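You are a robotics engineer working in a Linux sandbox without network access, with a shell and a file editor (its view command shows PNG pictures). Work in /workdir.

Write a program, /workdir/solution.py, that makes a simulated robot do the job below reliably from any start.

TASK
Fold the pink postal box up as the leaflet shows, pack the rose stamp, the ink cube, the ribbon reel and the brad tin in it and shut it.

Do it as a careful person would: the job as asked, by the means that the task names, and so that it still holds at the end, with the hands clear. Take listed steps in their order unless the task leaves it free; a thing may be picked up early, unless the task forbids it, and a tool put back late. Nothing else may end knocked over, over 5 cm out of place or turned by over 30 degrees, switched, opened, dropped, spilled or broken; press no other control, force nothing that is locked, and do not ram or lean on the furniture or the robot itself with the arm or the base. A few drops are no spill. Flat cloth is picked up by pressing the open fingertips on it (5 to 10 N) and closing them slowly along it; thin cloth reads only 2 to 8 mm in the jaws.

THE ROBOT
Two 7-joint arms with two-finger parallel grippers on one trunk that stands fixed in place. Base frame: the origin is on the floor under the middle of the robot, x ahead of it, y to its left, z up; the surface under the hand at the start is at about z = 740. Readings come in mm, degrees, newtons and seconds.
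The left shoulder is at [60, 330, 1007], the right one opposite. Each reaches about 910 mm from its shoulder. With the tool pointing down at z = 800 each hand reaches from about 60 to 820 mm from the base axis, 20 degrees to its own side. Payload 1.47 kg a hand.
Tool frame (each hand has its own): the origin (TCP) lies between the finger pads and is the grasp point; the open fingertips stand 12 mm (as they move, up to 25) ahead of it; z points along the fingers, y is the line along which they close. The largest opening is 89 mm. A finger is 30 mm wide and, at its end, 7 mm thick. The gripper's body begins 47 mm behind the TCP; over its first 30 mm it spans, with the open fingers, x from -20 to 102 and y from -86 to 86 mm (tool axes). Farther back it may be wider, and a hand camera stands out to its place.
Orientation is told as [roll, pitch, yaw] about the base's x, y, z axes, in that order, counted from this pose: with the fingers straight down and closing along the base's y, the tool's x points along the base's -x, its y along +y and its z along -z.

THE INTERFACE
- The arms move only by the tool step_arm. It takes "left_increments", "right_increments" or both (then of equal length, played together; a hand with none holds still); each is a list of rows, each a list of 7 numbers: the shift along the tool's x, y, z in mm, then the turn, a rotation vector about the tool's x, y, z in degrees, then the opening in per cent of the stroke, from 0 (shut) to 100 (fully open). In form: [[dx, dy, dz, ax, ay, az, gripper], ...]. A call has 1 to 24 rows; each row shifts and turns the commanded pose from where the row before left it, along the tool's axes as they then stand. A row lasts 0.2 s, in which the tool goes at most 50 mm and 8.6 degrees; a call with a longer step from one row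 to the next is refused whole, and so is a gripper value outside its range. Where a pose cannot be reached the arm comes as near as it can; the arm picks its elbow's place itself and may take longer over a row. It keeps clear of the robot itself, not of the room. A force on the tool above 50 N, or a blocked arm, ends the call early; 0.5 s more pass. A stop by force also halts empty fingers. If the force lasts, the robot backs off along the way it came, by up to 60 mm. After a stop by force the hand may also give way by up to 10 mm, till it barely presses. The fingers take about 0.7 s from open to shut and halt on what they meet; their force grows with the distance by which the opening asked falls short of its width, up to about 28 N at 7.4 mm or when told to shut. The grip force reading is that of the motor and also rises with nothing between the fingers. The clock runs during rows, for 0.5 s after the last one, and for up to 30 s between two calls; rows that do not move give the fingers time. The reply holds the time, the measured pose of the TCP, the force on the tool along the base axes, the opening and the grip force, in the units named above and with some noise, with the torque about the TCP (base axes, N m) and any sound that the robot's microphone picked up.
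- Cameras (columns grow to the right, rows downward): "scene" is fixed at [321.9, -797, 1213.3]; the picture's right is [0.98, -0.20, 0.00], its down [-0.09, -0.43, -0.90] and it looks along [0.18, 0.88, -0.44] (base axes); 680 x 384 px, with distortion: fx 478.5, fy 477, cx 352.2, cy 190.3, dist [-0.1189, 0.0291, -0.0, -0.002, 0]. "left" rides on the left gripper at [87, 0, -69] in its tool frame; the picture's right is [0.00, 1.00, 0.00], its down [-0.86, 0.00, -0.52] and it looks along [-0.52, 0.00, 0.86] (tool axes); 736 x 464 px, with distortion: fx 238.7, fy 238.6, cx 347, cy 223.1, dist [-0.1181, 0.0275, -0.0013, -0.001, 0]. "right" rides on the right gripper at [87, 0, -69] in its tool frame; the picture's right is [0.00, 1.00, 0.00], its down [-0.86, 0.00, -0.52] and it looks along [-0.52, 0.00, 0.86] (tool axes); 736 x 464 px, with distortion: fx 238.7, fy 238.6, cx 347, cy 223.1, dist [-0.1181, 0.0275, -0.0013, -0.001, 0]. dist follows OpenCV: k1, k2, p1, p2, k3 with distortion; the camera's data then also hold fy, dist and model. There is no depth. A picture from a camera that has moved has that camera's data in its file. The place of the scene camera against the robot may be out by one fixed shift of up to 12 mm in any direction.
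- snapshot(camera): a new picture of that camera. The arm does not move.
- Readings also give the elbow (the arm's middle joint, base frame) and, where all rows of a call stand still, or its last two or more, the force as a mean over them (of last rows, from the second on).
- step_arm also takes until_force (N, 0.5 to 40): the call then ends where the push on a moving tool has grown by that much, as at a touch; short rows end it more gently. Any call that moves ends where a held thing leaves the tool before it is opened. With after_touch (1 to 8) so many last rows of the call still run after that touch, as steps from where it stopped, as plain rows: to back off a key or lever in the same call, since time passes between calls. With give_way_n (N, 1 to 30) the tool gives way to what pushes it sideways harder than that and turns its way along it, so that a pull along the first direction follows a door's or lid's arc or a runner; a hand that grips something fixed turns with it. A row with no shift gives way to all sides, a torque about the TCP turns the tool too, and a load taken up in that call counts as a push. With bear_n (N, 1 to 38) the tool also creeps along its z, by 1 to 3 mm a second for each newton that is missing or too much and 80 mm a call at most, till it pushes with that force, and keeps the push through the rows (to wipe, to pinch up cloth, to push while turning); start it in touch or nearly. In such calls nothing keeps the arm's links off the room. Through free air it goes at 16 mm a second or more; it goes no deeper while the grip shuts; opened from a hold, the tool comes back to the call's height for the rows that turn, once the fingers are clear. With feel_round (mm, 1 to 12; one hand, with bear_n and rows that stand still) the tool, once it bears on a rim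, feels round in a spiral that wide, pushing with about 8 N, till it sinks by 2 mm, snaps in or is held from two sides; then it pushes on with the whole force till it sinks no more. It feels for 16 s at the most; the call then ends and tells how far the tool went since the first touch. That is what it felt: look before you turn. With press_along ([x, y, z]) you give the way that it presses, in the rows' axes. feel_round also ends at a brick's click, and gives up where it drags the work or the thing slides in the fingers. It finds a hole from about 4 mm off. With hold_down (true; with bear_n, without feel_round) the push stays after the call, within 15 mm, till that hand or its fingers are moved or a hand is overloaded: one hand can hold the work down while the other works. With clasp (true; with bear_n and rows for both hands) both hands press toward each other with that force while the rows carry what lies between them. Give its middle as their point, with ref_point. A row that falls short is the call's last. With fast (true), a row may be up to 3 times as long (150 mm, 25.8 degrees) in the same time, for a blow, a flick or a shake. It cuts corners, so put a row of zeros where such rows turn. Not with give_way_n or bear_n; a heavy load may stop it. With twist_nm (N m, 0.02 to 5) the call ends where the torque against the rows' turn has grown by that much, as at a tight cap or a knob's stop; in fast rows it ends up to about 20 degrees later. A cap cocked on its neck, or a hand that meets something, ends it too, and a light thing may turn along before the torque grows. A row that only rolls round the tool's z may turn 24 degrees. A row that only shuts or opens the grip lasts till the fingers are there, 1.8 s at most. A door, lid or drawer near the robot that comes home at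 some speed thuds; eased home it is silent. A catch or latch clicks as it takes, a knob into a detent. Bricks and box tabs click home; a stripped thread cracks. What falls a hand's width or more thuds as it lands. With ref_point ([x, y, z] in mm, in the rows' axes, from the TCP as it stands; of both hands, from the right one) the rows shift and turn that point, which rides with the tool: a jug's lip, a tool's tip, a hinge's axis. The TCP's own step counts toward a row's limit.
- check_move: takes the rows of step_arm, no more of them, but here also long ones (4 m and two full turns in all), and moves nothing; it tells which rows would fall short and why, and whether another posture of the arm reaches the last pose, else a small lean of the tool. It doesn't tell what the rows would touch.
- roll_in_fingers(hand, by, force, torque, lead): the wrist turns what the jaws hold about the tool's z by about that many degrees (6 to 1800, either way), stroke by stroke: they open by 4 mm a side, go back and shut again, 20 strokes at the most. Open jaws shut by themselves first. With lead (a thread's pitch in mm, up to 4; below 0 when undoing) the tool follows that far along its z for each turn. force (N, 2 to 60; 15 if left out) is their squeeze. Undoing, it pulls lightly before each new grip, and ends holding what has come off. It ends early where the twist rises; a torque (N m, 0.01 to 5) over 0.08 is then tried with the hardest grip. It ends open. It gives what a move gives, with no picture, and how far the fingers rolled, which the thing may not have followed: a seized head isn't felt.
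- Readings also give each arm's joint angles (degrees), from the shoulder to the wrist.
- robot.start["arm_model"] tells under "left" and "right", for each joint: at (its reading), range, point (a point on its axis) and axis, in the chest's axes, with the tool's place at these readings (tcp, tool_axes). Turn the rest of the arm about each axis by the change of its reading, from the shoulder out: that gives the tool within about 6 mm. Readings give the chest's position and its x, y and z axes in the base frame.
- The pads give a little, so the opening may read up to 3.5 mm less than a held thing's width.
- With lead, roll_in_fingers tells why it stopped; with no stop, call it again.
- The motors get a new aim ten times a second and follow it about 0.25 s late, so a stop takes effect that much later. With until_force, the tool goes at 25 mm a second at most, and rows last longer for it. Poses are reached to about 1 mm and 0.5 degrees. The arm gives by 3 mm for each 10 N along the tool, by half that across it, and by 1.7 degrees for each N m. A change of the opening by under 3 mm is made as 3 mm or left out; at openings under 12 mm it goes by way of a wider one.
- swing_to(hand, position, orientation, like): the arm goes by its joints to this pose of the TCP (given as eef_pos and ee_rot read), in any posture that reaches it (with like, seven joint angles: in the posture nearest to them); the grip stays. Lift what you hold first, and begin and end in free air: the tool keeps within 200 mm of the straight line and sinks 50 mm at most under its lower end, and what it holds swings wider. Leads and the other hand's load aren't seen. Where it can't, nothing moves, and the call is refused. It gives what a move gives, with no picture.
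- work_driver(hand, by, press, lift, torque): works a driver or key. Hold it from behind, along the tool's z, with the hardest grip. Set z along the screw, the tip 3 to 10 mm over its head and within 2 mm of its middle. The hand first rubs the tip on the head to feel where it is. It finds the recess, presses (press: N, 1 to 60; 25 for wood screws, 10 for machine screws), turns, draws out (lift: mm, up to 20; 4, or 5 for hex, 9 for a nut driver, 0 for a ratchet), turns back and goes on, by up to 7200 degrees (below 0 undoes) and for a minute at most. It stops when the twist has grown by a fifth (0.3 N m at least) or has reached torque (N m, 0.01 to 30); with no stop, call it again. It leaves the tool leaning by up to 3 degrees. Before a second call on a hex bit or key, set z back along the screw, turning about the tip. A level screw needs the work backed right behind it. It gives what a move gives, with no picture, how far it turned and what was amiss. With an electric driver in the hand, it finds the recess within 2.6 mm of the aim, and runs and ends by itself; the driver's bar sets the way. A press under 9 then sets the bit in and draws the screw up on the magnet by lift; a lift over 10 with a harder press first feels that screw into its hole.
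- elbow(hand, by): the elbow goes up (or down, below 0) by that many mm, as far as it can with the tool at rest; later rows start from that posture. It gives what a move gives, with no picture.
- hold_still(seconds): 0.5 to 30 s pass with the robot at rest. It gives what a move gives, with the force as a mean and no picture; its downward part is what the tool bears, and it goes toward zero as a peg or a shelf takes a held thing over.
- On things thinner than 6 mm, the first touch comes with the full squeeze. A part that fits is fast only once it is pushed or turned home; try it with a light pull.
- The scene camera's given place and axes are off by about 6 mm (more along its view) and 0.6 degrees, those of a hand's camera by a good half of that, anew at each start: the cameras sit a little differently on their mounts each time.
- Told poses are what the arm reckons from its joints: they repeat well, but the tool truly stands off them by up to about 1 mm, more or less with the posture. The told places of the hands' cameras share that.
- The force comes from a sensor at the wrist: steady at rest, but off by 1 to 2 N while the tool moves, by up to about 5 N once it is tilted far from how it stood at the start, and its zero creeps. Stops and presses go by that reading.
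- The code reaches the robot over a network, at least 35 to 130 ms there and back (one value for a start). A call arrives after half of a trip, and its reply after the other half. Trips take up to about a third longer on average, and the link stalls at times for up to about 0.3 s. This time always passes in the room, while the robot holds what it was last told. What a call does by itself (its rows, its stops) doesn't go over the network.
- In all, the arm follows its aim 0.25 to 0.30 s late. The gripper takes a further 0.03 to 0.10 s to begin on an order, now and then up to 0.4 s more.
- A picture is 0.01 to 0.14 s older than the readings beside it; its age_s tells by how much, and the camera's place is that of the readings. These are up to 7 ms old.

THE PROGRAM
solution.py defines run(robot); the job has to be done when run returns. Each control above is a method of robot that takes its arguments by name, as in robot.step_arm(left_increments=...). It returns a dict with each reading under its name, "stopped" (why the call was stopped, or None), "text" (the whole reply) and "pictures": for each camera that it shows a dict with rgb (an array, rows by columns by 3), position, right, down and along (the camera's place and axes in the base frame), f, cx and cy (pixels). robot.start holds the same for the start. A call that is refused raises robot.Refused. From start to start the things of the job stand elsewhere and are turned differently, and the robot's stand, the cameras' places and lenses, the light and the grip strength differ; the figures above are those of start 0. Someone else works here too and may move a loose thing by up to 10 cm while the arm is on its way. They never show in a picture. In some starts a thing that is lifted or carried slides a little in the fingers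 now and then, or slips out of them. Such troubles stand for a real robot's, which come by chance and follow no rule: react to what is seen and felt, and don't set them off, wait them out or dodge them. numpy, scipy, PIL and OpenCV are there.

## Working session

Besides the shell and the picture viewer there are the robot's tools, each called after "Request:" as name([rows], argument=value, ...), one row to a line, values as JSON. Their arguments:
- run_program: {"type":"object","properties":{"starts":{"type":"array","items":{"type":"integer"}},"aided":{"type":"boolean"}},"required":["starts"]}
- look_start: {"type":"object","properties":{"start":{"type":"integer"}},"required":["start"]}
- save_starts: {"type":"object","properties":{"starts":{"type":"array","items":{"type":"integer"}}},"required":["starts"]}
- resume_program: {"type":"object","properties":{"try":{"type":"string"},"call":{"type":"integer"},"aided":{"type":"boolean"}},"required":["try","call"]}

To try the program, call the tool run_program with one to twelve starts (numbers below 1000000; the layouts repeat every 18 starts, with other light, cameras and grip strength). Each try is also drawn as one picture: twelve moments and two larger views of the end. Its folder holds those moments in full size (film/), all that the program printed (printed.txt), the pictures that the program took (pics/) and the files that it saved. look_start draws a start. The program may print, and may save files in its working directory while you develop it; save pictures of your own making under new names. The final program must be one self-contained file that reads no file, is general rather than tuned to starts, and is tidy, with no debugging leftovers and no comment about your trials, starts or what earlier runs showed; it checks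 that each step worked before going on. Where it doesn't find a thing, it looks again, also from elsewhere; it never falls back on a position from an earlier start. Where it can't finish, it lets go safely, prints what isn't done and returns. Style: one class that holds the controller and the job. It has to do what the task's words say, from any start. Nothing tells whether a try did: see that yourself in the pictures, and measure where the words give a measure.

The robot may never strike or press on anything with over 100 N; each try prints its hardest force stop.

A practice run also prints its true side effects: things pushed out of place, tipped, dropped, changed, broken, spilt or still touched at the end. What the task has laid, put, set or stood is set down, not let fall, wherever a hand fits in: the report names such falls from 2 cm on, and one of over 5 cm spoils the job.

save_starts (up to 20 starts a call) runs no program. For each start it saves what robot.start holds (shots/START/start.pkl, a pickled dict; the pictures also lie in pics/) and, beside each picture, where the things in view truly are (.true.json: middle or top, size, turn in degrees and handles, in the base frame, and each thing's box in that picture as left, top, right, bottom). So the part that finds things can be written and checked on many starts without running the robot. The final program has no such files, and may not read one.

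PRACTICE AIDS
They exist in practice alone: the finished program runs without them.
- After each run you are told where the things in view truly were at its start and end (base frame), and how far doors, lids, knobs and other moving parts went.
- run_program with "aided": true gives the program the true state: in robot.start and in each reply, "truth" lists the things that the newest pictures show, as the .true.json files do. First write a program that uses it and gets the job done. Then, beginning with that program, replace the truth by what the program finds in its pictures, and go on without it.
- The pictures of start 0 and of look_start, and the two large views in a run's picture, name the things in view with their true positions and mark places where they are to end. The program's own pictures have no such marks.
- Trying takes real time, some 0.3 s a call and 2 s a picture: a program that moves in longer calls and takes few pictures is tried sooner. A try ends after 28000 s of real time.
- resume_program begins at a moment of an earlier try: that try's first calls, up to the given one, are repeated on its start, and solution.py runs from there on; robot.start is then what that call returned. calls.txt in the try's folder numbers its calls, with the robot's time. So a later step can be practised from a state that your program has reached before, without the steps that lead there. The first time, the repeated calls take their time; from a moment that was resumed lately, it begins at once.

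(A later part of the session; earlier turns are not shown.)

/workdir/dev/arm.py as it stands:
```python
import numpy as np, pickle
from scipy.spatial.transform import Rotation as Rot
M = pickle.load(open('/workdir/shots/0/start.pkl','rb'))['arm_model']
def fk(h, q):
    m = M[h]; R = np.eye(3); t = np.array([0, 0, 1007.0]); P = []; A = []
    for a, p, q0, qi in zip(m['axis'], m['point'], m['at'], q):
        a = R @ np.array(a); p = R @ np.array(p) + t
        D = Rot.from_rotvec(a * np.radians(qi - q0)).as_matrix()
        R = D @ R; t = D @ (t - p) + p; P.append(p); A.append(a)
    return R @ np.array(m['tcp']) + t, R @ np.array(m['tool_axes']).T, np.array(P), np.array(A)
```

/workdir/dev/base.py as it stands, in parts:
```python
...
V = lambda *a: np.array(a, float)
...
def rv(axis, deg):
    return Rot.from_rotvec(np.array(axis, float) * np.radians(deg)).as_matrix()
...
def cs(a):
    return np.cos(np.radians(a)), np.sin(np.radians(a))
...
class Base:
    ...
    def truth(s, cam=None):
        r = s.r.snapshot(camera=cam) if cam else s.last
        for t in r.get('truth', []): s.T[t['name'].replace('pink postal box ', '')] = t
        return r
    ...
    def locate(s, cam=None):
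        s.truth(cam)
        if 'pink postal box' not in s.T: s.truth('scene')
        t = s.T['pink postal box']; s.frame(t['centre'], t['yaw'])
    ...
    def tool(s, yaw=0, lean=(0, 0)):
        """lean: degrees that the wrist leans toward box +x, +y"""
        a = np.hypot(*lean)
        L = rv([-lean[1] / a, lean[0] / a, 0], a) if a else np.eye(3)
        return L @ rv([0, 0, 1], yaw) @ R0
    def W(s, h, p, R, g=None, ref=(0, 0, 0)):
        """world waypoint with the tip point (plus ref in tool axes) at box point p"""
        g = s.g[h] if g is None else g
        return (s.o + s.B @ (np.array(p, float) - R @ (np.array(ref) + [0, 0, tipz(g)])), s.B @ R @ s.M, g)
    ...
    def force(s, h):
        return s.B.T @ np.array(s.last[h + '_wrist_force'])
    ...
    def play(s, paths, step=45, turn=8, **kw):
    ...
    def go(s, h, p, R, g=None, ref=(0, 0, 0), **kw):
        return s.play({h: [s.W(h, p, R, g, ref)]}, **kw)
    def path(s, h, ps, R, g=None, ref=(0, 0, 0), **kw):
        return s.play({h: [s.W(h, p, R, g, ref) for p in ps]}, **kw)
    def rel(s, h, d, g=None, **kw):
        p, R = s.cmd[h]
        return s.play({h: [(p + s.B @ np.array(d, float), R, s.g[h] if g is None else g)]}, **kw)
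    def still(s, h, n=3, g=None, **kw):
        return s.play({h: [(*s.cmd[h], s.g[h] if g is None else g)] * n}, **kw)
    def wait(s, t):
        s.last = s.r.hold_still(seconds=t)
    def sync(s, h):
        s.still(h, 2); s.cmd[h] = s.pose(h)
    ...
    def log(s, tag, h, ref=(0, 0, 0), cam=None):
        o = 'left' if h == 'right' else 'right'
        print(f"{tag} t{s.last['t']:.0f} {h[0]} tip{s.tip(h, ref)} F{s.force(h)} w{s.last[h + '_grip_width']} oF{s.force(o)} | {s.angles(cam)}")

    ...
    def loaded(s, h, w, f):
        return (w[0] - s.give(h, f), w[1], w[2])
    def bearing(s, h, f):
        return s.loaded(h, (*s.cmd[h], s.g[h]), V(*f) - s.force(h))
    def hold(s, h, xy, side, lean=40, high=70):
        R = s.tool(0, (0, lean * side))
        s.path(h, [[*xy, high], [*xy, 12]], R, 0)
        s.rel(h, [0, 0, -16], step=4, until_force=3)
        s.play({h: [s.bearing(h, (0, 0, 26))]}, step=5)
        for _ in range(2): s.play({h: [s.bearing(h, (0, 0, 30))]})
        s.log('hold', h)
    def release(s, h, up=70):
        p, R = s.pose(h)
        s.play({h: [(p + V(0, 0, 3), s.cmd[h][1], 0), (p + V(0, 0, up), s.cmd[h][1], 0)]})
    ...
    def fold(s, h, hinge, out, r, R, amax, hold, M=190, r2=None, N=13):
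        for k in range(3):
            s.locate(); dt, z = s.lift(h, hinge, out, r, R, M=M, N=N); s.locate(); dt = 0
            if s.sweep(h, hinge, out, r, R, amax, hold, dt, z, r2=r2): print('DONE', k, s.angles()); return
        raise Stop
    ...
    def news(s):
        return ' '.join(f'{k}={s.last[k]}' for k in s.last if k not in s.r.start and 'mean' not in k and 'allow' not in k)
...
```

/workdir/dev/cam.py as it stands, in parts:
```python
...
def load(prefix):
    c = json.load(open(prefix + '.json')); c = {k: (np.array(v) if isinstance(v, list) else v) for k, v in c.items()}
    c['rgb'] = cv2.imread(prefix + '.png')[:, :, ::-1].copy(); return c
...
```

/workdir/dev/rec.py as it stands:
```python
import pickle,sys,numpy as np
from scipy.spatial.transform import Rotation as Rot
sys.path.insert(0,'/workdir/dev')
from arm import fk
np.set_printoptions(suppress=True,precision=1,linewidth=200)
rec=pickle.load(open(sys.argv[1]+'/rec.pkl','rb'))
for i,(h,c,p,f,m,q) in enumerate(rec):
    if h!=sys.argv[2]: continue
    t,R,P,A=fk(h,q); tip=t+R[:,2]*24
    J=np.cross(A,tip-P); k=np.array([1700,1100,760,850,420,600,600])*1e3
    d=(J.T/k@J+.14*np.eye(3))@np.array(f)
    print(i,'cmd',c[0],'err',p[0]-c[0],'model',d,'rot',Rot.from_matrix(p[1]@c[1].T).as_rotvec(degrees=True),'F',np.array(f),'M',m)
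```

Request:
resume_program(try="044_start17", call=138, aided=true)

```text
start 17: the program ran to its end; ended at 295 s after 43 calls; force stops 0; side effects: kit box lid is still touched; picture: runs/045_start17/film.png
truly, at the start (base frame, mm): pink postal box middle [414.0, 24.0, 741.0], turned -171.0 degrees; rose stamp middle [601.0, -68.0, 750.0], turned 28.0 degrees; pink postal box inside top [415.0, 23.0, 743.0], turned -171.0 degrees; ink cube middle [623.0, 87.0, 750.0], turned 8.0 degrees; ribbon reel middle [641.0, -158.0, 750.0], turned 55.0 degrees; brad tin middle [613.0, -347.0, 750.0], turned 116.0 degrees; pink postal box lid flap middle [464.0, -278.0, 741.0], turned to 0.0 degrees (shut 90.0, open 0.0); pink postal box lid middle [448.0, -182.0, 741.0], turned to 0.0 degrees (shut 90.0, open 0.0); pink postal box right lid wing middle [353.0, -201.0, 741.0], turned to 0.0 degrees (shut 90.0, open 0.0); pink postal box front wall middle [397.0, 130.0, 741.0], turned to -0.0 degrees (shut 90.0, open 0.0); pink postal box wall top middle [393.0, 159.0, 741.0], turned to -0.0 degrees (shut 90.0, open 0.0); pink postal box inner wall middle [388.0, 187.0, 741.0], turned to -0.0 degrees (shut 90.0, open 0.0); pink postal box left lid wing middle [544.0, -170.0, 741.0], turned to 0.0 degrees (shut 90.0, open 0.0); pink postal box right front ear middle [292.0, 113.0, 741.0], turned to -0.0 degrees (shut 90.0, open 0.0); pink postal box back wall middle [432.0, -82.0, 741.0], turned to -0.0 degrees (shut 90.0, open 0.0); pink postal box left front ear middle [503.0, 148.0, 741.0], turned to -0.0 degrees (shut 90.0, open 0.0)
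truly, at the end (base frame, mm): pink postal box middle [411.0, 29.0, 742.0], turned -171.0 degrees; rose stamp middle [601.0, -68.0, 750.0], turned 28.0 degrees; pink postal box inside top [412.0, 28.0, 743.0], turned -171.0 degrees; ink cube middle [623.0, 87.0, 750.0], turned 8.0 degrees; ribbon reel middle [641.0, -158.0, 750.0], turned 55.0 degrees; brad tin middle [613.0, -347.0, 750.0], turned 116.0 degrees; pink postal box back wall middle [427.0, -77.0, 741.0], turned to -0.1 degrees (shut 90.0, open 0.0); pink postal box lid middle [443.0, -178.0, 741.0], turned to 0.1 degrees (shut 90.0, open 0.0); pink postal box right lid wing middle [347.0, -195.0, 742.0], turned to 0.3 degrees (shut 90.0, open 0.0); pink postal box left back ear middle [475.0, -40.0, 767.0], turned to 90.4 degrees (shut 90.0, open 0.0); pink postal box left lid wing middle [518.0, -170.0, 761.0], turned to 92.9 degrees (shut 90.0, open 0.0); pink postal box right back ear middle [371.0, -56.0, 766.0], turned to 90.9 degrees (shut 90.0, open 0.0); pink postal box lid flap middle [457.0, -274.0, 741.0], turned to 0.1 degrees (shut 90.0, open 0.0); pink postal box left side middle [492.0, 41.0, 767.0], turned to 89.6 degrees (shut 90.0, open 0.0); pink postal box right side middle [331.0, 17.0, 767.0], turned to 91.4 degrees (shut 90.0, open 0.0); pink postal box inner wall middle [400.0, 103.0, 767.0], turned to 86.6 degrees (shut 90.0, open 0.0)
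truly, parts that move: pink postal box lid flap turns from 90 (shut) to 0 (open) degrees: 0 at the start, 0 to 0.1 on the way, 0.1 at the end; pink postal box lid turns from 90 (shut) to 0 (open) degrees: 0 at the start, 0 to 0.2 on the way, 0.1 at the end; pink postal box right lid wing turns from 90 (shut) to 0 (open) degrees: 0 at the start, 0 to 0.5 on the way, 0.3 at the end; pink postal box front wall turns from 90 (shut) to 0 (open) degrees: -0 at the start, -0 to 89.5 on the way, 89.5 at the end; pink postal box wall top turns from 90 (shut) to 0 (open) degrees: -0 at the start, -0 to 92.9 on the way, 92.9 at the end; pink postal box inner wall turns from 90 (shut) to 0 (open) degrees: -0 at the start, -0 to 86.6 on the way, 86.6 at the end; pink postal box left lid wing turns from 90 (shut) to 0 (open) degrees: 0 at the start, 0 to 162.8 on the way, 92.9 at the end; pink postal box right front ear turns from 90 (shut) to 0 (open) degrees: -0 at the start, -0 to -0 on the way, -0 at the end
hold t250 l tip[   0.1 -163.3    3. ] F[ 0.4 -2.3 28.6] w0.0 oF[-0.1  0.3  0.4] | llw=93 box 412,29,742 -172 t0
 lift z0.4 b0.5 ft5 t41.7 41.7 dz-0.5,-0.6 pre9.8,4.0 t261 p29.1,26.1 F-0.1,0.4 | llw=93 box 412,29,742 -172 t0
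 rest t262 p51.4,7.0 F-0.0,0.2 | llw=93 box 412,29,742 -172 t0
 half t264 p24.4,26.6 F-0.1,0.3 | llw=93 box 412,29,742 -172 t0
 lift z0.5 b0.3 ft4 t41.4 41.4 dz0.2,-0.2 pre10.1,1.7 t275 p28.5,25.9 F0.2,0.4 | llw=93 box 412,29,742 -172 t0
 rest t276 p51.1,7.8 F-0.2,0.1 | llw=93 box 412,29,742 -172 t0
 half t278 p25.0,25.9 F0.1,0.3 | llw=93 box 412,29,742 -172 t0
 lift z0.7 b-0.1 ft5 t40.8 40.9 dz0.1,0.0 pre8.9,0.2 t290 p28.7,27.0 F-0.1,0.3 | llw=93 box 411,29,742 -171 t0
 rest t291 p54.0,7.1 F0.2,0.5 | llw=93 box 411,29,742 -171 t0
 half t293 p24.8,25.9 F0.1,0.3 | llw=93 box 411,29,742 -171 t0
stopped t294 l tip[   0.7 -168.9    2.9] F[ 1.8 -0.9 29.2] w0.0 oF[0.1 0.5 0.4] | llw=93 box 411,29,742 -171 t0
stopped t294 r tip[ -84.2 -240.2   55.9] F[0.1 0.5 0.4] w89.0 oF[ 1.8 -0.9 29.2] | llw=93 box 411,29,742 -171 t0
```

```bash
cd /workdir && cat > dev/e.py <<'E'
def job(b, robot, F, K):
    b.mute = ['ear', 'front', 'inner', 'top', 'side']; b.pad = True
    R = lambda sx: b.tool(-270, (3 * sx, 0))
    b.release(F, 20); b.sync(F)
    b.hold(F, (0, -192), 1, lean=40, high=20)
    for sx in (-1,):
        b.locate(K)
        b.go(K, [90 * sx, -250, 90], R(sx))
        b.fold(K, (77 * sx, -248), (sx, 0), 43, R(sx), 160, 3, M=175, r2=32, N=12.5)
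    b.pad = False
    b.go(K, [-30, -330, 100], b.tool(-270), 0); b.go(K, [0, -340, 100], b.tool(-180), 0)
    b.release(F, 20); b.sync(F)
    b.hold(F, (0, -175), 1, lean=40, high=20)
    b.locate(K)
    b.fold(K, (0, -285.5), (0, -1), 42.5, b.tool(-180), 170, 5, M=175, r2=30, N=14)
    b.release(F, 100)
    b.log('END', K, cam='all')
E
cat dev/base.py dev/e.py > solution.py; python dev/mock.py 17; tail -1 runs/045_start17/calls.txt; python dev/rec.py runs/045_start17 right | cut -c1-220 | head -14
```

```text
mock ok 63 calls 83 s; last: stopped t83 r tip[   0.  -343.    52.5] F[-6.9 -5.   6. ] w0
181 294.5 s step_arm
6 cmd [ 356.3 -226.2  842.2] err [-0.3  0.5  0.6] model [-0.1  0.2  0.1] rot [ 0.1 -0.2 -0. ] F [-0.4  0.6  0.4] M [-0.08, -0.05, 0.0]
7 cmd [ 364.8 -220.   758. ] err [-0.2 -0.4  0.1] model [0.1 0.2 0.1] rot [0.1 0.1 0. ] F [-0.1  0.4  0.5] M [-0.06, -0.02, 0.01]
8 cmd [ 364.8 -220.   754.6] err [-0.4 -0.  -0.1] model [0.1 0.3 0.1] rot [0.1 0.1 0. ] F [-0.1  0.5  0.5] M [-0.07, -0.02, 0.0]
9 cmd [ 364.8 -220.   753.4] err [-0.2 -0.   0.6] model [0.1 0.2 0.9] rot [-0.1  0.5 -0. ] F [-1.5 -0.3  5.2] M [-0.12, 0.24, -0.02]
10 cmd [ 366.8 -219.7  754.7] err [-0.2 -0.1  0.3] model [-0.1  0.1  0. ] rot [0.1 0.1 0. ] F [-0.2  0.3  0.1] M [-0.05, -0.04, 0.01]
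11 cmd [ 370.8 -219.2  754.6] err [-0.1 -0.1  0.4] model [0.  0.3 0.1] rot [0.1 0.1 0. ] F [-0.2  0.5  0.4] M [-0.08, -0.03, 0.0]
12 cmd [ 372.8 -218.9  754.4] err [-1.6 -0.  -0.5] model [-1.1 -0.2  0.4] rot [-0.1  0.6 -0.1] F [-3.3 -0.9  4.8] M [-0.14, 0.24, 0.04]
13 cmd [ 377.5 -217.6  755.6] err [-6.  -1.1 -2.2] model [-5.1 -1.7 -1.1] rot [-0.2  1.1  0.1] F [-9.6 -2.7  4.5] M [-0.1, 0.29, 0.08]
15 cmd [ 383.6 -216.8  779.9] err [-0.1  0.1  0.6] model [0.1 0.2 0.2] rot [0.1 0.1 0. ] F [0.  0.4 0.4] M [-0.05, -0.01, 0.0]
16 cmd [ 362.2 -220.4  761.5] err [-0.7 -0.4 -0.1] model [0.1 0.2 0.1] rot [-0.   0.1 -0. ] F [0.  0.3 0.2] M [-0.03, 0.0, 0.0]
18 cmd [ 388.5 -216.3  780.5] err [-0.3 -0.3  0.6] model [0.1 0.2 0.1] rot [ 0.1  0.  -0.1] F [0.  0.4 0.3] M [-0.06, 0.0, 0.01]
19 cmd [ 361.9 -220.4  807.5] err [0.  0.  0.3] model [-0.1  0.1  0. ] rot [ 0.1  0.  -0. ] F [-0.3  0.3  0.2] M [-0.04, -0.04, 0.0]
20 cmd [ 364.8 -220.   758. ] err [-0.5 -0.2  0.3] model [0.1 0.1 0.1] rot [-0.2 -0.  -0. ] F [0.  0.1 0.3] M [-0.03, 0.0, 0.01]
21 cmd [ 364.8 -220.   754.5] err [-0.5  0.6  0.3] model [0.2 0.3 0.2] rot [-0.2 -0.   0.1] F [0.  0.6 0.5] M [-0.09, 0.0, 0.01]
```

Request:
resume_program(try="044_start17", call=138, aided=true)

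```text
start 17: the program ran to its end; ended at 308 s after 47 calls; force stops 0; side effects: none; picture: runs/046_start17/film.png
truly, at the start (base frame, mm): pink postal box middle [414.0, 24.0, 741.0], turned -171.0 degrees; rose stamp middle [601.0, -68.0, 750.0], turned 28.0 degrees; pink postal box inside top [415.0, 23.0, 743.0], turned -171.0 degrees; ink cube middle [623.0, 87.0, 750.0], turned 8.0 degrees; ribbon reel middle [641.0, -158.0, 750.0], turned 55.0 degrees; brad tin middle [613.0, -347.0, 750.0], turned 116.0 degrees; pink postal box lid flap middle [464.0, -278.0, 741.0], turned to 0.0 degrees (shut 90.0, open 0.0); pink postal box lid middle [448.0, -182.0, 741.0], turned to 0.0 degrees (shut 90.0, open 0.0); pink postal box right lid wing middle [353.0, -201.0, 741.0], turned to 0.0 degrees (shut 90.0, open 0.0); pink postal box front wall middle [397.0, 130.0, 741.0], turned to -0.0 degrees (shut 90.0, open 0.0); pink postal box wall top middle [393.0, 159.0, 741.0], turned to -0.0 degrees (shut 90.0, open 0.0); pink postal box inner wall middle [388.0, 187.0, 741.0], turned to -0.0 degrees (shut 90.0, open 0.0); pink postal box left lid wing middle [544.0, -170.0, 741.0], turned to 0.0 degrees (shut 90.0, open 0.0); pink postal box right front ear middle [292.0, 113.0, 741.0], turned to -0.0 degrees (shut 90.0, open 0.0); pink postal box back wall middle [432.0, -82.0, 741.0], turned to -0.0 degrees (shut 90.0, open 0.0); pink postal box left front ear middle [503.0, 148.0, 741.0], turned to -0.0 degrees (shut 90.0, open 0.0)
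truly, at the end (base frame, mm): pink postal box middle [411.0, 31.0, 742.0], turned -171.0 degrees; rose stamp middle [601.0, -68.0, 750.0], turned 28.0 degrees; pink postal box inside top [411.0, 30.0, 743.0], turned -171.0 degrees; ink cube middle [623.0, 87.0, 750.0], turned 8.0 degrees; ribbon reel middle [641.0, -158.0, 750.0], turned 55.0 degrees; brad tin middle [613.0, -347.0, 750.0], turned 116.0 degrees; pink postal box lid flap middle [453.0, -247.0, 762.0], turned to 100.5 degrees (shut 90.0, open 0.0); pink postal box lid middle [442.0, -176.0, 741.0], turned to 0.0 degrees (shut 90.0, open 0.0); pink postal box back wall middle [427.0, -75.0, 742.0], turned to -0.0 degrees (shut 90.0, open 0.0); pink postal box left lid wing middle [518.0, -167.0, 761.0], turned to 92.9 degrees (shut 90.0, open 0.0); pink postal box left back ear middle [475.0, -38.0, 767.0], turned to 90.4 degrees (shut 90.0, open 0.0); pink postal box right lid wing middle [366.0, -190.0, 761.0], turned to 89.2 degrees (shut 90.0, open 0.0); pink postal box right back ear middle [371.0, -53.0, 766.0], turned to 90.8 degrees (shut 90.0, open 0.0); pink postal box right side middle [331.0, 19.0, 767.0], turned to 91.4 degrees (shut 90.0, open 0.0); pink postal box left side middle [492.0, 44.0, 767.0], turned to 89.6 degrees (shut 90.0, open 0.0); pink postal box wall top middle [399.0, 109.0, 792.0], turned to 92.6 degrees (shut 90.0, open 0.0)
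truly, parts that move: pink postal box lid flap turns from 90 (shut) to 0 (open) degrees: 0 at the start, 0 to 171.2 on the way, 100.5 at the end; pink postal box lid turns from 90 (shut) to 0 (open) degrees: 0 at the start, 0 to 0.2 on the way, 0 at the end; pink postal box right lid wing turns from 90 (shut) to 0 (open) degrees: 0 at the start, 0 to 156.4 on the way, 89.2 at the end; pink postal box front wall turns from 90 (shut) to 0 (open) degrees: -0 at the start, -0 to -0 on the way, -0 at the end; pink postal box wall top turns from 90 (shut) to 0 (open) degrees: -0 at the start, -0 to 92.7 on the way, 92.6 at the end; pink postal box inner wall turns from 90 (shut) to 0 (open) degrees: -0 at the start, -0 to 86.6 on the way, 86.6 at the end; pink postal box left lid wing turns from 90 (shut) to 0 (open) degrees: 0 at the start, 0 to 92.9 on the way, 92.9 at the end; pink postal box right front ear turns from 90 (shut) to 0 (open) degrees: -0 at the start, -0 to -0 on the way, -0 at the end
hold t250 l tip[  -0.1 -190.8    5.1] F[ 0.6 -1.9 29.3] w0.0 oF[-0.1  0.4  0.5] | llw=93 box 413,27,742 -172 t0
 lift z0.4 b0.4 ft4 t41.8 41.7 dz-0.2,-0.5 pre12.9,4.1 t260 p33.6,23.8 F9.7,1.5 | llw=93 rlw=33 box 413,27,742 -172 t0
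 rest t261 p51.2,6.7 F-0.1,0.4 | llw=93 rlw=11 box 413,27,742 -172 t0
 half t263 p27.3,25.5 F6.3,1.0 | llw=93 rlw=48 box 413,27,742 -172 t0
 held t269 p-29.3,13.2 F0.6,3.6 | llw=93 rlw=156 box 413,27,742 -172 t0
DONE 0 llw=93 rlw=89 box 413,27,742 -172 t0
hold t284 l tip[  -0.2 -174.8    5. ] F[ 1.2 -2.5 28.3] w0.0 oF[0.1 0.5 0.2] | llw=93 rlw=89 box 412,28,741 -172 t0
 lift z0.6 b0.1 ft4 t42.6 41.2 dz0.1,0.0 pre12.9,0.4 t292 p32.6,24.9 F11.5,4.9 | llw=93 lf=36 rlw=89 box 412,28,742 -172 t0
 rest t293 p49.7,6.5 F-0.5,0.3 | llw=93 lf=13 rlw=89 box 412,28,742 -172 t0
 half t296 p30.1,27.4 F10.0,9.4 | llw=93 lf=52 rlw=89 box 412,30,742 -171 t0
 held t304 p-30.2,6.6 F-1.2,3.1 | llw=93 lf=171 rlw=89 box 412,30,742 -171 t0
DONE 0 llw=93 lf=100 rlw=89 box 412,30,742 -171 t0
END t308 r tip[  -0.3 -313.3   74.6] F[0.5 0.5 0.3] w0.0 oF[-0.4  0.3  0.1] | llw=93 lf=100 rlw=89 box 411,31,742 -171 t0
```

```bash
cd /workdir
cat > dev/e.py <<'E'
def job(b, robot, F, K):
    b.mute = ['ear', 'front', 'inner', 'top', 'side']
    Z = V(0, 0, 1)
    b.locate(K)
    RK = b.tool(-180, (0, -45)); RF = b.tool(0)
    b.play({F: [b.W(F, [0, -60, 130], b.tool(0, (0, 30)), 0), b.W(F, [0, 78.3, 100], RF, 35)], K: [b.W(K, [0, -330, 70], RK, 0)]})
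    b.go(F, [0, 78.3, 22], RF, 35); b.still(F, 3, g=0); b.log('pinch', F)
    def tilt(a):
        T = rv([1, 0, 0], -a); return b.W(F, V(0, 83, 0) + T @ V(0, -4.7, 22), T @ RF, 0)
    b.play({F: [tilt(a) for a in (3, 6, 9, 11)]}); b.log('tilt', F, cam=K)
    b.path(K, [[0, -320, 25], [0, -268, 25]], RK); b.log('under', K)
    b.play({F: [tilt(a) for a in (7, 3, 0)] + [b.loaded(F, tilt(0), Z * 10)]}); b.log('down', F, cam=K)
    def back(A, rho=178):
        c, n = cs(A); d = 1.5 + 7 * abs(cs(A + 45)[0] * 0 + cs(A - 45)[0])
        return b.W(K, [0, -81.5 - rho * c - d * n, 1.5 + rho * n - d * c], RK, 0)
    b.play({K: [back(A) for A in (18, 28, 38, 48)]}); b.log('48', K, cam=K)
    b.play({K: [back(A) for A in (58, 68, 78, 86, 92)]}); b.log('92', K, cam=K)
    b.play({K: [back(A) for A in (97, 102)]}); b.wait(3); b.log('102', K, cam='all')
    b.play({K: [back(A) for A in (92, 80, 68, 56, 44)]}); b.log('rest', K, cam='all')
    b.still(F, 2, g=35); b.go(F, [0, 78.3, 90], RF); b.log('free', F, cam='all')
    b.locate()
    RF = b.tool(0, (0, 28))
    b.path(F, [[0, 84, 80], [0, 83, 58]], RF, 0); b.rel(F, [0, 0, -10], step=4, until_force=3); b.sync(K)
    b.play({F: [b.bearing(F, (0, 0, 22))]}, step=5); b.play({F: [b.bearing(F, (0, 0, 25))]}); b.log('holdtop', F)
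    b.play({K: [back(A) for A in (50, 60, 70, 80, 90)]}); b.log('90', K, cam=K)
    def shut(t, s=120):
        c, n = cs(t); lean = np.interp(t, [0, 90], [45, 25]); d = 1.5 + 7 * abs(cs(t + lean)[0])
        return b.W(K, [0, -81.5 + s * n - d * c, 52.6 + s * c + d * n], b.tool(-180, (0, -lean)), 0)
    for ts in [(10, 20, 30), (38, 45), (52, 58), (63, 68), (71, 74), (77, 80), (84, 88), (90, 92)]:
        b.play({K: [shut(t) for t in ts]}); b.log(f'shut {ts[-1]}', K, cam='scene'); print(b.news())
        if b.force(K)[2] > 15: break
    b.truth(F); b.truth(K)
    b.rel(F, [0, 30, 60]); b.log('F off', K, cam='scene')
    b.rel(K, [0, 0, 10]); b.log('K up 10', K, cam='scene')
    b.rel(K, [0, -20, 40]); b.log('K up', K, cam='all')
E
cat dev/base.py dev/e.py > solution.py; python dev/mock.py 17; tail -1 runs/046_start17/calls.txt
```

```text
mock ok 29 calls 38 s; last: K up t38 r tip[  0.   18.6 103.1] F[-5.   6.9  6. ] w0.0 oF[
185 308.0 s snapshot
```

Request:
resume_program(try="046_start17", call=182, aided=true)

```text
start 17: the program ran to its end; ended at 353 s after 60 calls; force stops 0; side effects: kit box lid is still touched; picture: runs/047_start17/film.png
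truly, at the start (base frame, mm): pink postal box middle [414.0, 24.0, 741.0], turned -171.0 degrees; rose stamp middle [601.0, -68.0, 750.0], turned 28.0 degrees; pink postal box inside top [415.0, 23.0, 743.0], turned -171.0 degrees; ink cube middle [623.0, 87.0, 750.0], turned 8.0 degrees; ribbon reel middle [641.0, -158.0, 750.0], turned 55.0 degrees; brad tin middle [613.0, -347.0, 750.0], turned 116.0 degrees; pink postal box lid flap middle [464.0, -278.0, 741.0], turned to 0.0 degrees (shut 90.0, open 0.0); pink postal box lid middle [448.0, -182.0, 741.0], turned to 0.0 degrees (shut 90.0, open 0.0); pink postal box right lid wing middle [353.0, -201.0, 741.0], turned to 0.0 degrees (shut 90.0, open 0.0); pink postal box front wall middle [397.0, 130.0, 741.0], turned to -0.0 degrees (shut 90.0, open 0.0); pink postal box wall top middle [393.0, 159.0, 741.0], turned to -0.0 degrees (shut 90.0, open 0.0); pink postal box inner wall middle [388.0, 187.0, 741.0], turned to -0.0 degrees (shut 90.0, open 0.0); pink postal box left lid wing middle [544.0, -170.0, 741.0], turned to 0.0 degrees (shut 90.0, open 0.0); pink postal box right front ear middle [292.0, 113.0, 741.0], turned to -0.0 degrees (shut 90.0, open 0.0); pink postal box back wall middle [432.0, -82.0, 741.0], turned to -0.0 degrees (shut 90.0, open 0.0); pink postal box left front ear middle [503.0, 148.0, 741.0], turned to -0.0 degrees (shut 90.0, open 0.0)
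truly, at the end (base frame, mm): pink postal box middle [412.0, 30.0, 741.0], turned -170.0 degrees; rose stamp middle [601.0, -68.0, 750.0], turned 28.0 degrees; pink postal box inside top [412.0, 28.0, 743.0], turned -170.0 degrees; ink cube middle [623.0, 87.0, 750.0], turned 8.0 degrees; ribbon reel middle [641.0, -158.0, 750.0], turned 55.0 degrees; brad tin middle [613.0, -347.0, 750.0], turned 116.0 degrees; pink postal box lid middle [415.0, 14.0, 825.0], turned to 70.3 degrees (shut 90.0, open 0.0); pink postal box lid flap middle [402.0, 87.0, 836.0], turned to 100.2 degrees (shut 90.0, open 0.0); pink postal box wall top middle [398.0, 108.0, 792.0], turned to 90.7 degrees (shut 90.0, open 0.0); pink postal box right lid wing middle [337.0, 12.0, 808.0], turned to 89.6 degrees (shut 90.0, open 0.0); pink postal box left lid wing middle [488.0, 38.0, 808.0], turned to 92.8 degrees (shut 90.0, open 0.0); pink postal box front wall middle [398.0, 111.0, 767.0], turned to 89.4 degrees (shut 90.0, open 0.0); pink postal box inner wall middle [399.0, 104.0, 767.0], turned to 88.5 degrees (shut 90.0, open 0.0); pink postal box left front ear middle [450.0, 116.0, 767.0], turned to 89.6 degrees (shut 90.0, open 0.0); pink postal box right side middle [332.0, 16.0, 767.0], turned to 91.3 degrees (shut 90.0, open 0.0); pink postal box left side middle [492.0, 44.0, 767.0], turned to 89.6 degrees (shut 90.0, open 0.0)
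truly, parts that move: pink postal box lid flap turns from 90 (shut) to 0 (open) degrees: 0 at the start, 0 to 171.2 on the way, 100.2 at the end; pink postal box lid turns from 90 (shut) to 0 (open) degrees: 0 at the start, -0.6 to 91.4 on the way, 70.3 at the end; pink postal box right lid wing turns from 90 (shut) to 0 (open) degrees: 0 at the start, 0 to 156.4 on the way, 89.6 at the end; pink postal box front wall turns from 90 (shut) to 0 (open) degrees: -0 at the start, -0 to 90.3 on the way, 89.4 at the end; pink postal box wall top turns from 90 (shut) to 0 (open) degrees: -0 at the start, -0 to 92.7 on the way, 90.7 at the end; pink postal box inner wall turns from 90 (shut) to 0 (open) degrees: -0 at the start, -0 to 88.5 on the way, 88.5 at the end; pink postal box left lid wing turns from 90 (shut) to 0 (open) degrees: 0 at the start, 0 to 92.9 on the way, 92.8 at the end; pink postal box right front ear turns from 90 (shut) to 0 (open) degrees: -0 at the start, -0 to 89.6 on the way, 89.6 at the end
0.2  0.2 -0.1] | bw=-2 llw=93 lf=100 rlw=89 box 412,32,757 -171 t11
down t317 l tip[-0.6 77.8 21.5] F[ 1.2 -0.1  5.9] w9.6 oF[0.2 0.6 0.7] | llw=93 lid=7 lf=100 rlw=89 box 412,30,743 -171 t1
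48 t319 r tip[  -0.4 -206.9  127.9] F[0.1 0.4 0.5] w0.0 oF[1.  0.3 6.5] | llw=93 lid=12 lf=100 rlw=89 box 412,30,744 -171 t2
92 t320 r tip[ -1.1 -81.9 179.5] F[0.1 0.3 0.9] w0.0 oF[0.5 0.4 6.8] | bw=83 llw=93 lid=10 lf=100 rlw=89 box 412,30,743 -171 t1
102 t325 r tip[ -1.5 -50.  176.7] F[ 0.3 -0.   0.9] w0.0 oF[0.2 0.9 6.6] | llw=93 lid=14 lf=100 rlw=89 box 412,31,743 -171 t1
rest t328 r tip[  -0.6 -214.6  120. ] F[0.5 1.  0.8] w0.0 oF[-0.4  0.3  6.4] | llw=93 lid=1 lf=100 rlw=89 box 411,31,742 -171 t0
free t331 l tip[-0.7 78.5 90. ] F[0.2 0.4 0.3] w31.7 oF[0.5 0.9 1. ] | llw=93 lid=1 lf=100 rlw=89 box 411,31,741 -171 t0
holdtop t337 l tip[-5.5 90.6 35.5] F[-0.   0.4  0. ] w0.0 oF[0.5 0.8 0.9] | llw=93 lid=1 lf=100 rlw=89 box 412,28,741 -171 t0
90 t339 r tip[ -0.1 -88.  179.5] F[0.5 0.5 1.1] w0.0 oF[-0.1  0.8  0.1] | llw=93 lid=5 lf=100 rlw=89 box 412,28,746 -171 t3
shut 30 t341 r tip[ -0.5 -26.  158.2] F[ 0.8 -0.   1.5] w0.0 oF[-0.5  1.1  0. ] | llw=93 lid=28 lf=100 rlw=89 box 411,30,742 -171 t1

shut 45 t342 r tip[ -0.2   0.6 139.1] F[0.7 0.4 1.6] w0.0 oF[-0.3  0.9  0.1] | llw=93 lid=44 lf=100 rlw=89 box 412,30,743 -171 t1

shut 58 t344 r tip[ -0.8  19.2 117.1] F[0.2 0.7 1.7] w0.0 oF[-0.2  0.4  0. ] | llw=93 lid=58 lf=100 rlw=90 box 412,30,741 -171 t0

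shut 68 t345 r tip[ -0.3  28.  100. ] F[0.2 0.5 1.9] w0.0 oF[-0.4  0.3  0. ] | llw=93 lid=67 lf=100 rlw=90 box 412,30,741 -170 t0

shut 74 t346 r tip[-0.8 32.4 88.3] F[0.5 1.  1.6] w0.0 oF[-0.3  0.2  0. ] | llw=93 lid=73 lf=100 rlw=90 box 412,30,741 -170 t0

shut 80 t347 r tip[-0.4 35.3 76.4] F[0.1 0.4 1.6] w0.0 oF[-0.3  0.6 -0.1] | llw=93 lid=79 lf=100 rlw=89 box 412,30,741 -170 t0

shut 88 t348 r tip[ 0.2 37.8 61.3] F[0.9 1.  1.8] w0.0 oF[-0.2  0.5  0. ] | llw=93 lid=87 lf=100 rlw=89 box 412,30,741 -170 t0

shut 92 t349 r tip[-0.5 37.4 52.3] F[0.7 0.5 1.5] w0.0 oF[-0.3  0.4  0.3] | llw=93 lid=91 lf=100 rlw=89 box 412,30,741 -170 t0

F off t351 r tip[-0.6 37.6 52.7] F[0.6 0.6 1.4] w0.0 oF[-0.5  0.4  0.3] | bw=90 llw=93 lid=91 lf=100 rlw=89 box 412,30,741 -170 t0
K up 10 t352 r tip[-0.9 37.9 62.9] F[0.4 0.7 1.7] w0.0 oF[-0.4  0.4  0. ] | bw=90 llw=93 lid=86 lf=100 rlw=89 box 412,30,741 -170 t0
K up t353 r tip[ -0.1  17.8 103. ] F[0.6 0.6 0.7] w0.0 oF[-0.4 -0.1  0.3] | llw=93 lid=70 lf=100 rlw=90 box 412,30,741 -170 t0
```

```bash
cd /workdir
head -8 runs/047_start17/printed.txt | cut -c1-200; python - <<'E'
import pickle
m=pickle.load(open('/workdir/shots/0/start.pkl','rb'))['arm_model']
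print(m['left']['range'],m['right']['range'])
E
cat > dev/e.py <<'E'
def lidf(beta, lam):
    c, n = cs(beta); H = V(0, -81.5 - 51.1 * c, 1.5 + 51.1 * n); c, n = cs(beta + lam)
    return H, V(0, -c, n), V(0, n, c)
def axes(x, z): return np.stack([x, np.cross(z, x), z], 1)
def job(b, robot, F, K):
    b.mute = ['ear', 'front', 'inner', 'top', 'side']
    Z = V(0, 0, 1); X = V(1, 0, 0)
    b.locate(K)
    RK = b.tool(-180, (0, -45)); RF = b.tool(0)
    b.play({F: [b.W(F, [-30, 78.3, 30], RF, 35), b.W(F, [0, 78.3, 22], RF, 35)], K: [b.W(K, [0, -200, 150], b.tool(-135, (0, -20)), 0), b.W(K, [0, -370, 70], RK, 0)]})
    b.still(F, 3, g=0); b.log('pinch', F)
    def tilt(a):
        T = rv([1, 0, 0], -a); return b.W(F, V(0, 83, 0) + T @ V(0, -4.7, 22), T @ RF, 0)
    b.play({F: [tilt(a) for a in (3, 6, 9, 11)]}); b.log('tilt', F, cam=K)
    b.path(K, [[0, -360, 28], [0, -300, 28]], RK); b.log('under', K)
    b.play({F: [tilt(a) for a in (7, 3, 0)] + [b.loaded(F, tilt(0), Z * 10)]}); b.log('down', F, cam=K)
    def back(A, rho=220):
        c, n = cs(A); d = 1.5 + 7 * abs(cs(A - 45)[0])
        return b.W(K, [0, -81.5 - rho * c - d * n, 1.5 + rho * n - d * c], RK, 0)
    b.play({K: [back(A) for A in (18, 28, 38, 48, 58, 68, 78, 86, 92, 96)]}); b.wait(2); b.log('96', K, cam='all')
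    b.play({K: [back(A) for A in (86, 74, 62, 50, 42)]}); b.log('rest', K, cam='all')
    A = 53; H, e, n = lidf(A, 0)
    def wing(sx, w, s, g):
        c, m = cs(w); rad = X * sx * c + n * m
        return b.W(K, H + X * sx * 77 + e * s + rad * 30, axes(rad, -e), g)
    b.play({K: [back(42, 280), wing(1, 0, 225, 60)]})
    for sx in (1, -1):
        if sx < 0: b.play({K: [wing(1, 55, 235, 60), b.W(K, H + e * 235 + n * 30, axes(n, -e), 60), wing(-1, 45, 235, 60), wing(-1, 0, 225, 60)]})
        b.play({K: [wing(sx, 0, 105, 60)]}, step=30); b.log('around', K, cam=K); b.still(K, 4, g=0); b.log('pinch', K)
        b.play({K: [wing(sx, w, 105, 0) for w in range(8, 49, 8)]}); b.log('48', K, cam='scene'); print(b.last[K + '_moment'])
        b.play({K: [wing(sx, w, 105, 0) for w in range(56, 97, 8)]}); b.log('96', K, cam='scene'); print(b.last[K + '_moment'], b.last[K + '_joint angles'])
        b.play({K: [wing(sx, w, 105, 0) for w in range(88, 55, -8)]}); b.still(K, 3, g=30)
        b.play({K: [wing(sx, 55, 225, 30)]}); b.log('WING', K, cam=K)
    def flap(A, phi, r, g):
        H, e, n = lidf(A, 0); c, m = cs(phi); rad = e * c + n * m
        return b.W(K, H + e * 152.9 + rad * r, axes(X, -rad), g)
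    b.play({K: [b.W(K, H + e * 235 + n * 15, axes(n, -e), 60), flap(A, 0, 80, 60)]})
    b.play({K: [flap(A, 0, 10, 60)]}, step=30); b.log('around', K, cam=K); b.still(K, 4, g=0); b.log('pinch', K)
    b.play({K: [flap(A - 28 * f, 104 * f, 10, 0) for f in np.linspace(0, 1, 11)[1:]]}); b.log('104', K, cam='all'); print(b.last[K + '_joint angles'])
    b.play({K: [flap(25 + 30 * f, 104 - 45 * f, 10, 0) for f in np.linspace(0, 1, 7)[1:]]}); b.still(K, 3, g=30)
    b.play({K: [flap(55, 59, 80, 30)]}); b.log('FLAP', K, cam='all')
    b.still(F, 2, g=35); b.go(F, [0, 78.3, 90], RF); b.log('free', F, cam='all')
E
cat dev/base.py dev/e.py > solution.py; python dev/mock.py 17
```

```text
pinch t313 l tip[-1.  77.9 21.7] F[0.  0.3 0.4] w9.6 oF[0.5 1.  1. ] | llw=93 lf=100 box 412,30,742 -171 t0
tilt t314 l tip[-0.9 81.8 21.7] F[-0.3  0.4  0. ] w9.6 oF[0.4 1.3 1. ] | bw=-2 llw=93 lf=100 rlw=89 box 411,32,757 -171 t11
under t316 r tip[  -0.1 -267.9   25.4] F[0.3 1.1 0.9] w0.0 oF[-0.2  0.2 -0.1] | bw=-2 llw=93 lf=100 rlw=89 box 412,32,757 -171 t11
down t317 l tip[-0.6 77.8 21.5] F[ 1.2 -0.1  5.9] w9.6 oF[0.2 0.6 0.7] | llw=93 lid=7 lf=100 rlw=89 box 412,30,743 -171 t1
48 t319 r tip[  -0.4 -206.9  127.9] F[0.1 0.4 0.5] w0.0 oF[1.  0.3 6.5] | llw=93 lid=12 lf=100 rlw=89 box 412,30,744 -171 t2
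92 t320 r tip[ -1.1 -81.9 179.5] F[0.1 0.3 0.9] w0.0 oF[0.5 0.4 6.8] | bw=83 llw=93 lid=10 lf=100 rlw=89 box 412,30,743 -171 t1
102 t325 r tip[ -1.5 -50.  176.7] F[ 0.3 -0.   0.9] w0.0 oF[0.2 0.9 6.6] | llw=93 lid=14 lf=100 rlw=89 box 412,31,743 -171 t1
rest t328 r tip[  -0.6 -214.6  120. ] F[0.5 1.  0.8] w0.0 oF[-0.4  0.3  6.4] | llw=93 lid=1 lf=100 rlw=89 box 411,31,742 -171 t0
[[-175.0, 175.0], [-116.0, 118.0], [-175.0, 175.0], [-3.0, 181.0], [-175.0, 175.0], [-95.0, 178.0], [-175.0, 175.0]] [[-175.0, 175.0], [-116.0, 118.0], [-175.0, 175.0], [-3.0, 181.0], [-175.0, 175.0], [-95.0, 178.0], [-175.0, 175.0]]
mock ok 32 calls 58 s; last: free t58 l tip[ 0.  78.3 90. ] F[ 5.  -6.9  6. ] w31.045 oF[
```

Request:
resume_program(try="037_start17", call=85, aided=true)

```text
start 17: the program ran to its end; ended at 234 s after 60 calls; force stops 0; side effects: none; picture: runs/048_start17/film.png
truly, at the start (base frame, mm): pink postal box middle [414.0, 24.0, 741.0], turned -171.0 degrees; rose stamp middle [601.0, -68.0, 750.0], turned 28.0 degrees; pink postal box inside top [415.0, 23.0, 743.0], turned -171.0 degrees; ink cube middle [623.0, 87.0, 750.0], turned 8.0 degrees; ribbon reel middle [641.0, -158.0, 750.0], turned 55.0 degrees; brad tin middle [613.0, -347.0, 750.0], turned 116.0 degrees; pink postal box lid flap middle [464.0, -278.0, 741.0], turned to 0.0 degrees (shut 90.0, open 0.0); pink postal box lid middle [448.0, -182.0, 741.0], turned to 0.0 degrees (shut 90.0, open 0.0); pink postal box right lid wing middle [353.0, -201.0, 741.0], turned to 0.0 degrees (shut 90.0, open 0.0); pink postal box front wall middle [397.0, 130.0, 741.0], turned to -0.0 degrees (shut 90.0, open 0.0); pink postal box wall top middle [393.0, 159.0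, 741.0], turned to -0.0 degrees (shut 90.0, open 0.0); pink postal box inner wall middle [388.0, 187.0, 741.0], turned to -0.0 degrees (shut 90.0, open 0.0); pink postal box left lid wing middle [544.0, -170.0, 741.0], turned to 0.0 degrees (shut 90.0, open 0.0); pink postal box right front ear middle [292.0, 113.0, 741.0], turned to -0.0 degrees (shut 90.0, open 0.0); pink postal box back wall middle [432.0, -82.0, 741.0], turned to -0.0 degrees (shut 90.0, open 0.0); pink postal box left front ear middle [503.0, 148.0, 741.0], turned to -0.0 degrees (shut 90.0, open 0.0)
truly, at the end (base frame, mm): pink postal box middle [413.0, 23.0, 741.0], turned -171.0 degrees; rose stamp middle [601.0, -68.0, 750.0], turned 28.0 degrees; pink postal box inside top [413.0, 21.0, 743.0], turned -171.0 degrees; ink cube middle [623.0, 87.0, 750.0], turned 8.0 degrees; ribbon reel middle [641.0, -158.0, 750.0], turned 55.0 degrees; brad tin middle [613.0, -347.0, 750.0], turned 116.0 degrees; pink postal box wall top middle [401.0, 101.0, 792.0], turned to 91.3 degrees (shut 90.0, open 0.0); pink postal box inner wall middle [402.0, 97.0, 767.0], turned to 87.9 degrees (shut 90.0, open 0.0); pink postal box front wall middle [401.0, 104.0, 767.0], turned to 89.5 degrees (shut 90.0, open 0.0); pink postal box left front ear middle [453.0, 109.0, 767.0], turned to 89.6 degrees (shut 90.0, open 0.0); pink postal box left side middle [494.0, 36.0, 767.0], turned to 89.7 degrees (shut 90.0, open 0.0); pink postal box right side middle [333.0, 11.0, 767.0], turned to 91.4 degrees (shut 90.0, open 0.0); pink postal box left back ear middle [478.0, -46.0, 767.0], turned to 90.4 degrees (shut 90.0, open 0.0); pink postal box right back ear middle [373.0, -62.0, 766.0], turned to 90.9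 degrees (shut 90.0, open 0.0); pink postal box lid flap middle [456.0, -255.0, 845.0], turned to 1.4 degrees (shut 90.0, open 0.0); pink postal box lid middle [443.0, -169.0, 801.0], turned to -1.4 degrees (shut 90.0, open 0.0)
truly, parts that move: pink postal box lid flap turns from 90 (shut) to 0 (open) degrees: 0 at the start, -0.2 to 2.4 on the way, 1.4 at the end; pink postal box lid turns from 90 (shut) to 0 (open) degrees: 0 at the start, -1.4 to 10.8 on the way, -1.4 at the end; pink postal box right lid wing turns from 90 (shut) to 0 (open) degrees: 0 at the start, 0 to 0 on the way, 0 at the end; pink postal box front wall turns from 90 (shut) to 0 (open) degrees: -0 at the start, -0 to 90.3 on the way, 89.5 at the end; pink postal box wall top turns from 90 (shut) to 0 (open) degrees: -0 at the start, -0 to 92.9 on the way, 91.3 at the end; pink postal box inner wall turns from 90 (shut) to 0 (open) degrees: -0 at the start, -0 to 87.9 on the way, 87.9 at the end; pink postal box left lid wing turns from 90 (shut) to 0 (open) degrees: 0 at the start, 0 to 0 on the way, 0 at the end; pink postal box right front ear turns from 90 (shut) to 0 (open) degrees: -0 at the start, -0 to -0 on the way, -0 at the end
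-0.2] w9.6 oF[0.  0.9 0.8] |  box 414,23,742 -171 t0
tilt t171 l tip[ 0.2 82.9 22.4] F[-0.1  0.2  0.2] w9.6 oF[0.1 1.1 0.8] | bw=-2 lid=-1 box 415,25,757 -171 t11
under t172 r tip[   1.2 -302.1   27.9] F[ 0.3 -3.   1.4] w0.0 oF[-0.3  3.4  1.4] | lid=-1 box 414,27,756 -171 t10
down t174 l tip[-0.2 79.6 22.3] F[1.  0.8 5.4] w9.6 oF[-0.2 -0.7  0.9] | lid=8 lf=2 box 414,24,742 -171 t0
96 t179 r tip[ -0.2 -64.5 221.1] F[0.1 0.5 0.9] w0.0 oF[-0.7  1.1  8.6] | bw=87 lid=10 lf=2 box 414,23,742 -171 t1
rest t182 r tip[   0.1 -249.9  142. ] F[-0.   1.   0.8] w0.0 oF[-0.5  0.6  6. ] | lid=1 lf=2 box 415,23,742 -171 t0
around t187 r tip[ 107.2 -176.   126.6] F[-0.1  0.5  0.7] w52.8 oF[-2.3  1.2  9. ] | lf=1 box 414,23,741 -171 t0
pinch t189 r tip[ 108.  -174.4  124.6] F[-0.3  0.9  1. ] w0.0 oF[1.6 0.5 6.8] | lf=1 box 414,23,742 -171 t0
48 t191 r tip[  97.7 -158.4  140.3] F[0.2 0.4 0.7] w0.0 oF[-2.1  0.8  8.2] | lf=1 box 414,23,742 -171 t0
[-0.12, 0.0, 0.02]
96 t193 r tip[  74.3 -151.8  144.5] F[-0.2  0.8  1.2] w0.0 oF[ 0.8 -0.5  5.1] | lf=1 box 414,23,742 -171 t0
[-0.18, -0.06, -0.01] [114.6, -57.8, -93.0, 123.0, -28.1, 49.2, -71.4]
WING t198 r tip[  93.9 -228.3  237.6] F[-0.1  0.9  0.9] w26.9 oF[1.  0.6 7.8] | bw=34 lf=1 box 414,23,742 -171 t0
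around t204 r tip[-107.1 -175.7  125.7] F[-0.1  1.1  1. ] w52.8 oF[1.2 0.2 6.3] | lf=1 box 413,23,742 -171 t0
pinch t206 r tip[-106.9 -174.1  124.2] F[-0.1  0.9  0.9] w0.0 oF[-1.7  0.5  8. ] | lf=1 box 413,23,742 -171 t0
48 t209 r tip[ -96.4 -157.4  140.2] F[0.2 1.1 1. ] w0.0 oF[-2.   0.4  8.4] | lf=1 box 413,23,742 -171 t0
[-0.2, -0.03, 0.01]
96 t211 r tip[ -72.7 -151.9  144. ] F[-0.   1.1  1.1] w0.0 oF[-0.2 -0.2  6.3] | lf=1 box 413,23,742 -171 t0
[-0.22, -0.04, 0.01] [87.4, -67.1, -77.5, 151.8, -37.9, 49.8, -48.6]
WING t216 r tip[ -94.1 -227.9  236.9] F[0.2 1.1 0.8] w26.9 oF[0.8 0.6 8.4] | bw=33 lf=1 box 414,23,741 -171 t0
around t221 r tip[   0.1 -209.9  172.2] F[0.  0.8 1.1] w52.8 oF[-2.2  0.8  8.5] | lf=1 box 413,23,742 -171 t0
pinch t223 r tip[  -0.  -208.6  170.6] F[0.1 1.  1.1] w0.0 oF[ 1.5 -0.   4.9] | lf=1 box 413,23,742 -171 t0
104 t226 r tip[   0.1 -259.5   95.8] F[-0.1  0.7 -0.4] w0.0 oF[-1.3  0.6  6.9] | lid=-1 lf=1 box 413,23,742 -171 t0
[85.1, 16.1, -53.9, 129.4, -26.7, 59.4, 39.2]
FLAP t230 r tip[  -0.1 -165.3  241.2] F[0.  0.3 0.2] w26.9 oF[-1.2  0.3  6.1] | bw=28 lid=-1 lf=1 box 413,23,742 -171 t0
free t233 l tip[ 0.5 78.4 90.1] F[-0.1 -0.4  0.2] w31.7 oF[-0.   0.4 -0.1] | lid=-1 lf=1 box 413,23,741 -171 t0
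```

```bash
cd /workdir && sed -n 86,104p runs/048_start17/calls.txt
python - <<'E'
s=open('/workdir/dev/e.py').read()
a=s.index("    b.play({F: [b.W(F, [-30"); c=s.index("    def wing(sx")
s=s[:a]+"    A = 35; H, e, n = lidf(A, 0)\n"+s[c:]
s=s.replace("b.play({K: [back(42, 280), wing(1, 0, 225, 60)]})","b.rel(K, [0, -60, -10]); b.rel(K, [0, -70, 70]); b.play({K: [wing(1, 0, 225, 60)]})")
s=s.replace("flap(A - 28 * f, 104 * f","flap(A - 15 * f, 104 * f").replace("flap(25 + 30 * f, 104 - 45 * f","flap(20 + 15 * f, 104 - 45 * f").replace("flap(55, 59, 80, 30)","flap(35, 59, 80, 30)")
s=s.replace("    b.locate(K)\n","    b.locate(K); b.g[F] = 0\n")
open('/workdir/dev/e.py','w').write(s)
E
cat dev/base.py dev/e.py > solution.py; python dev/mock.py 17
```

```text
86 164.7 s snapshot
87 167.9 s step_arm
88 169.6 s step_arm
89 171.0 s step_arm
90 171.1 s snapshot
91 172.4 s step_arm
92 173.8 s step_arm
93 173.9 s snapshot
94 176.6 s step_arm
95 179.2 s hold_still
96 179.3 s snapshot
97 179.4 s snapshot
98 179.5 s snapshot
99 181.7 s step_arm
100 181.8 s snapshot
101 181.9 s snapshot
102 182.0 s snapshot
103 184.5 s step_arm
104 186.7 s step_arm
mock ok 27 calls 49 s; last: free t49 l tip[-0.  78.3 90. ] F[ 6.9  5.  -6. ] w31.045 oF[
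```

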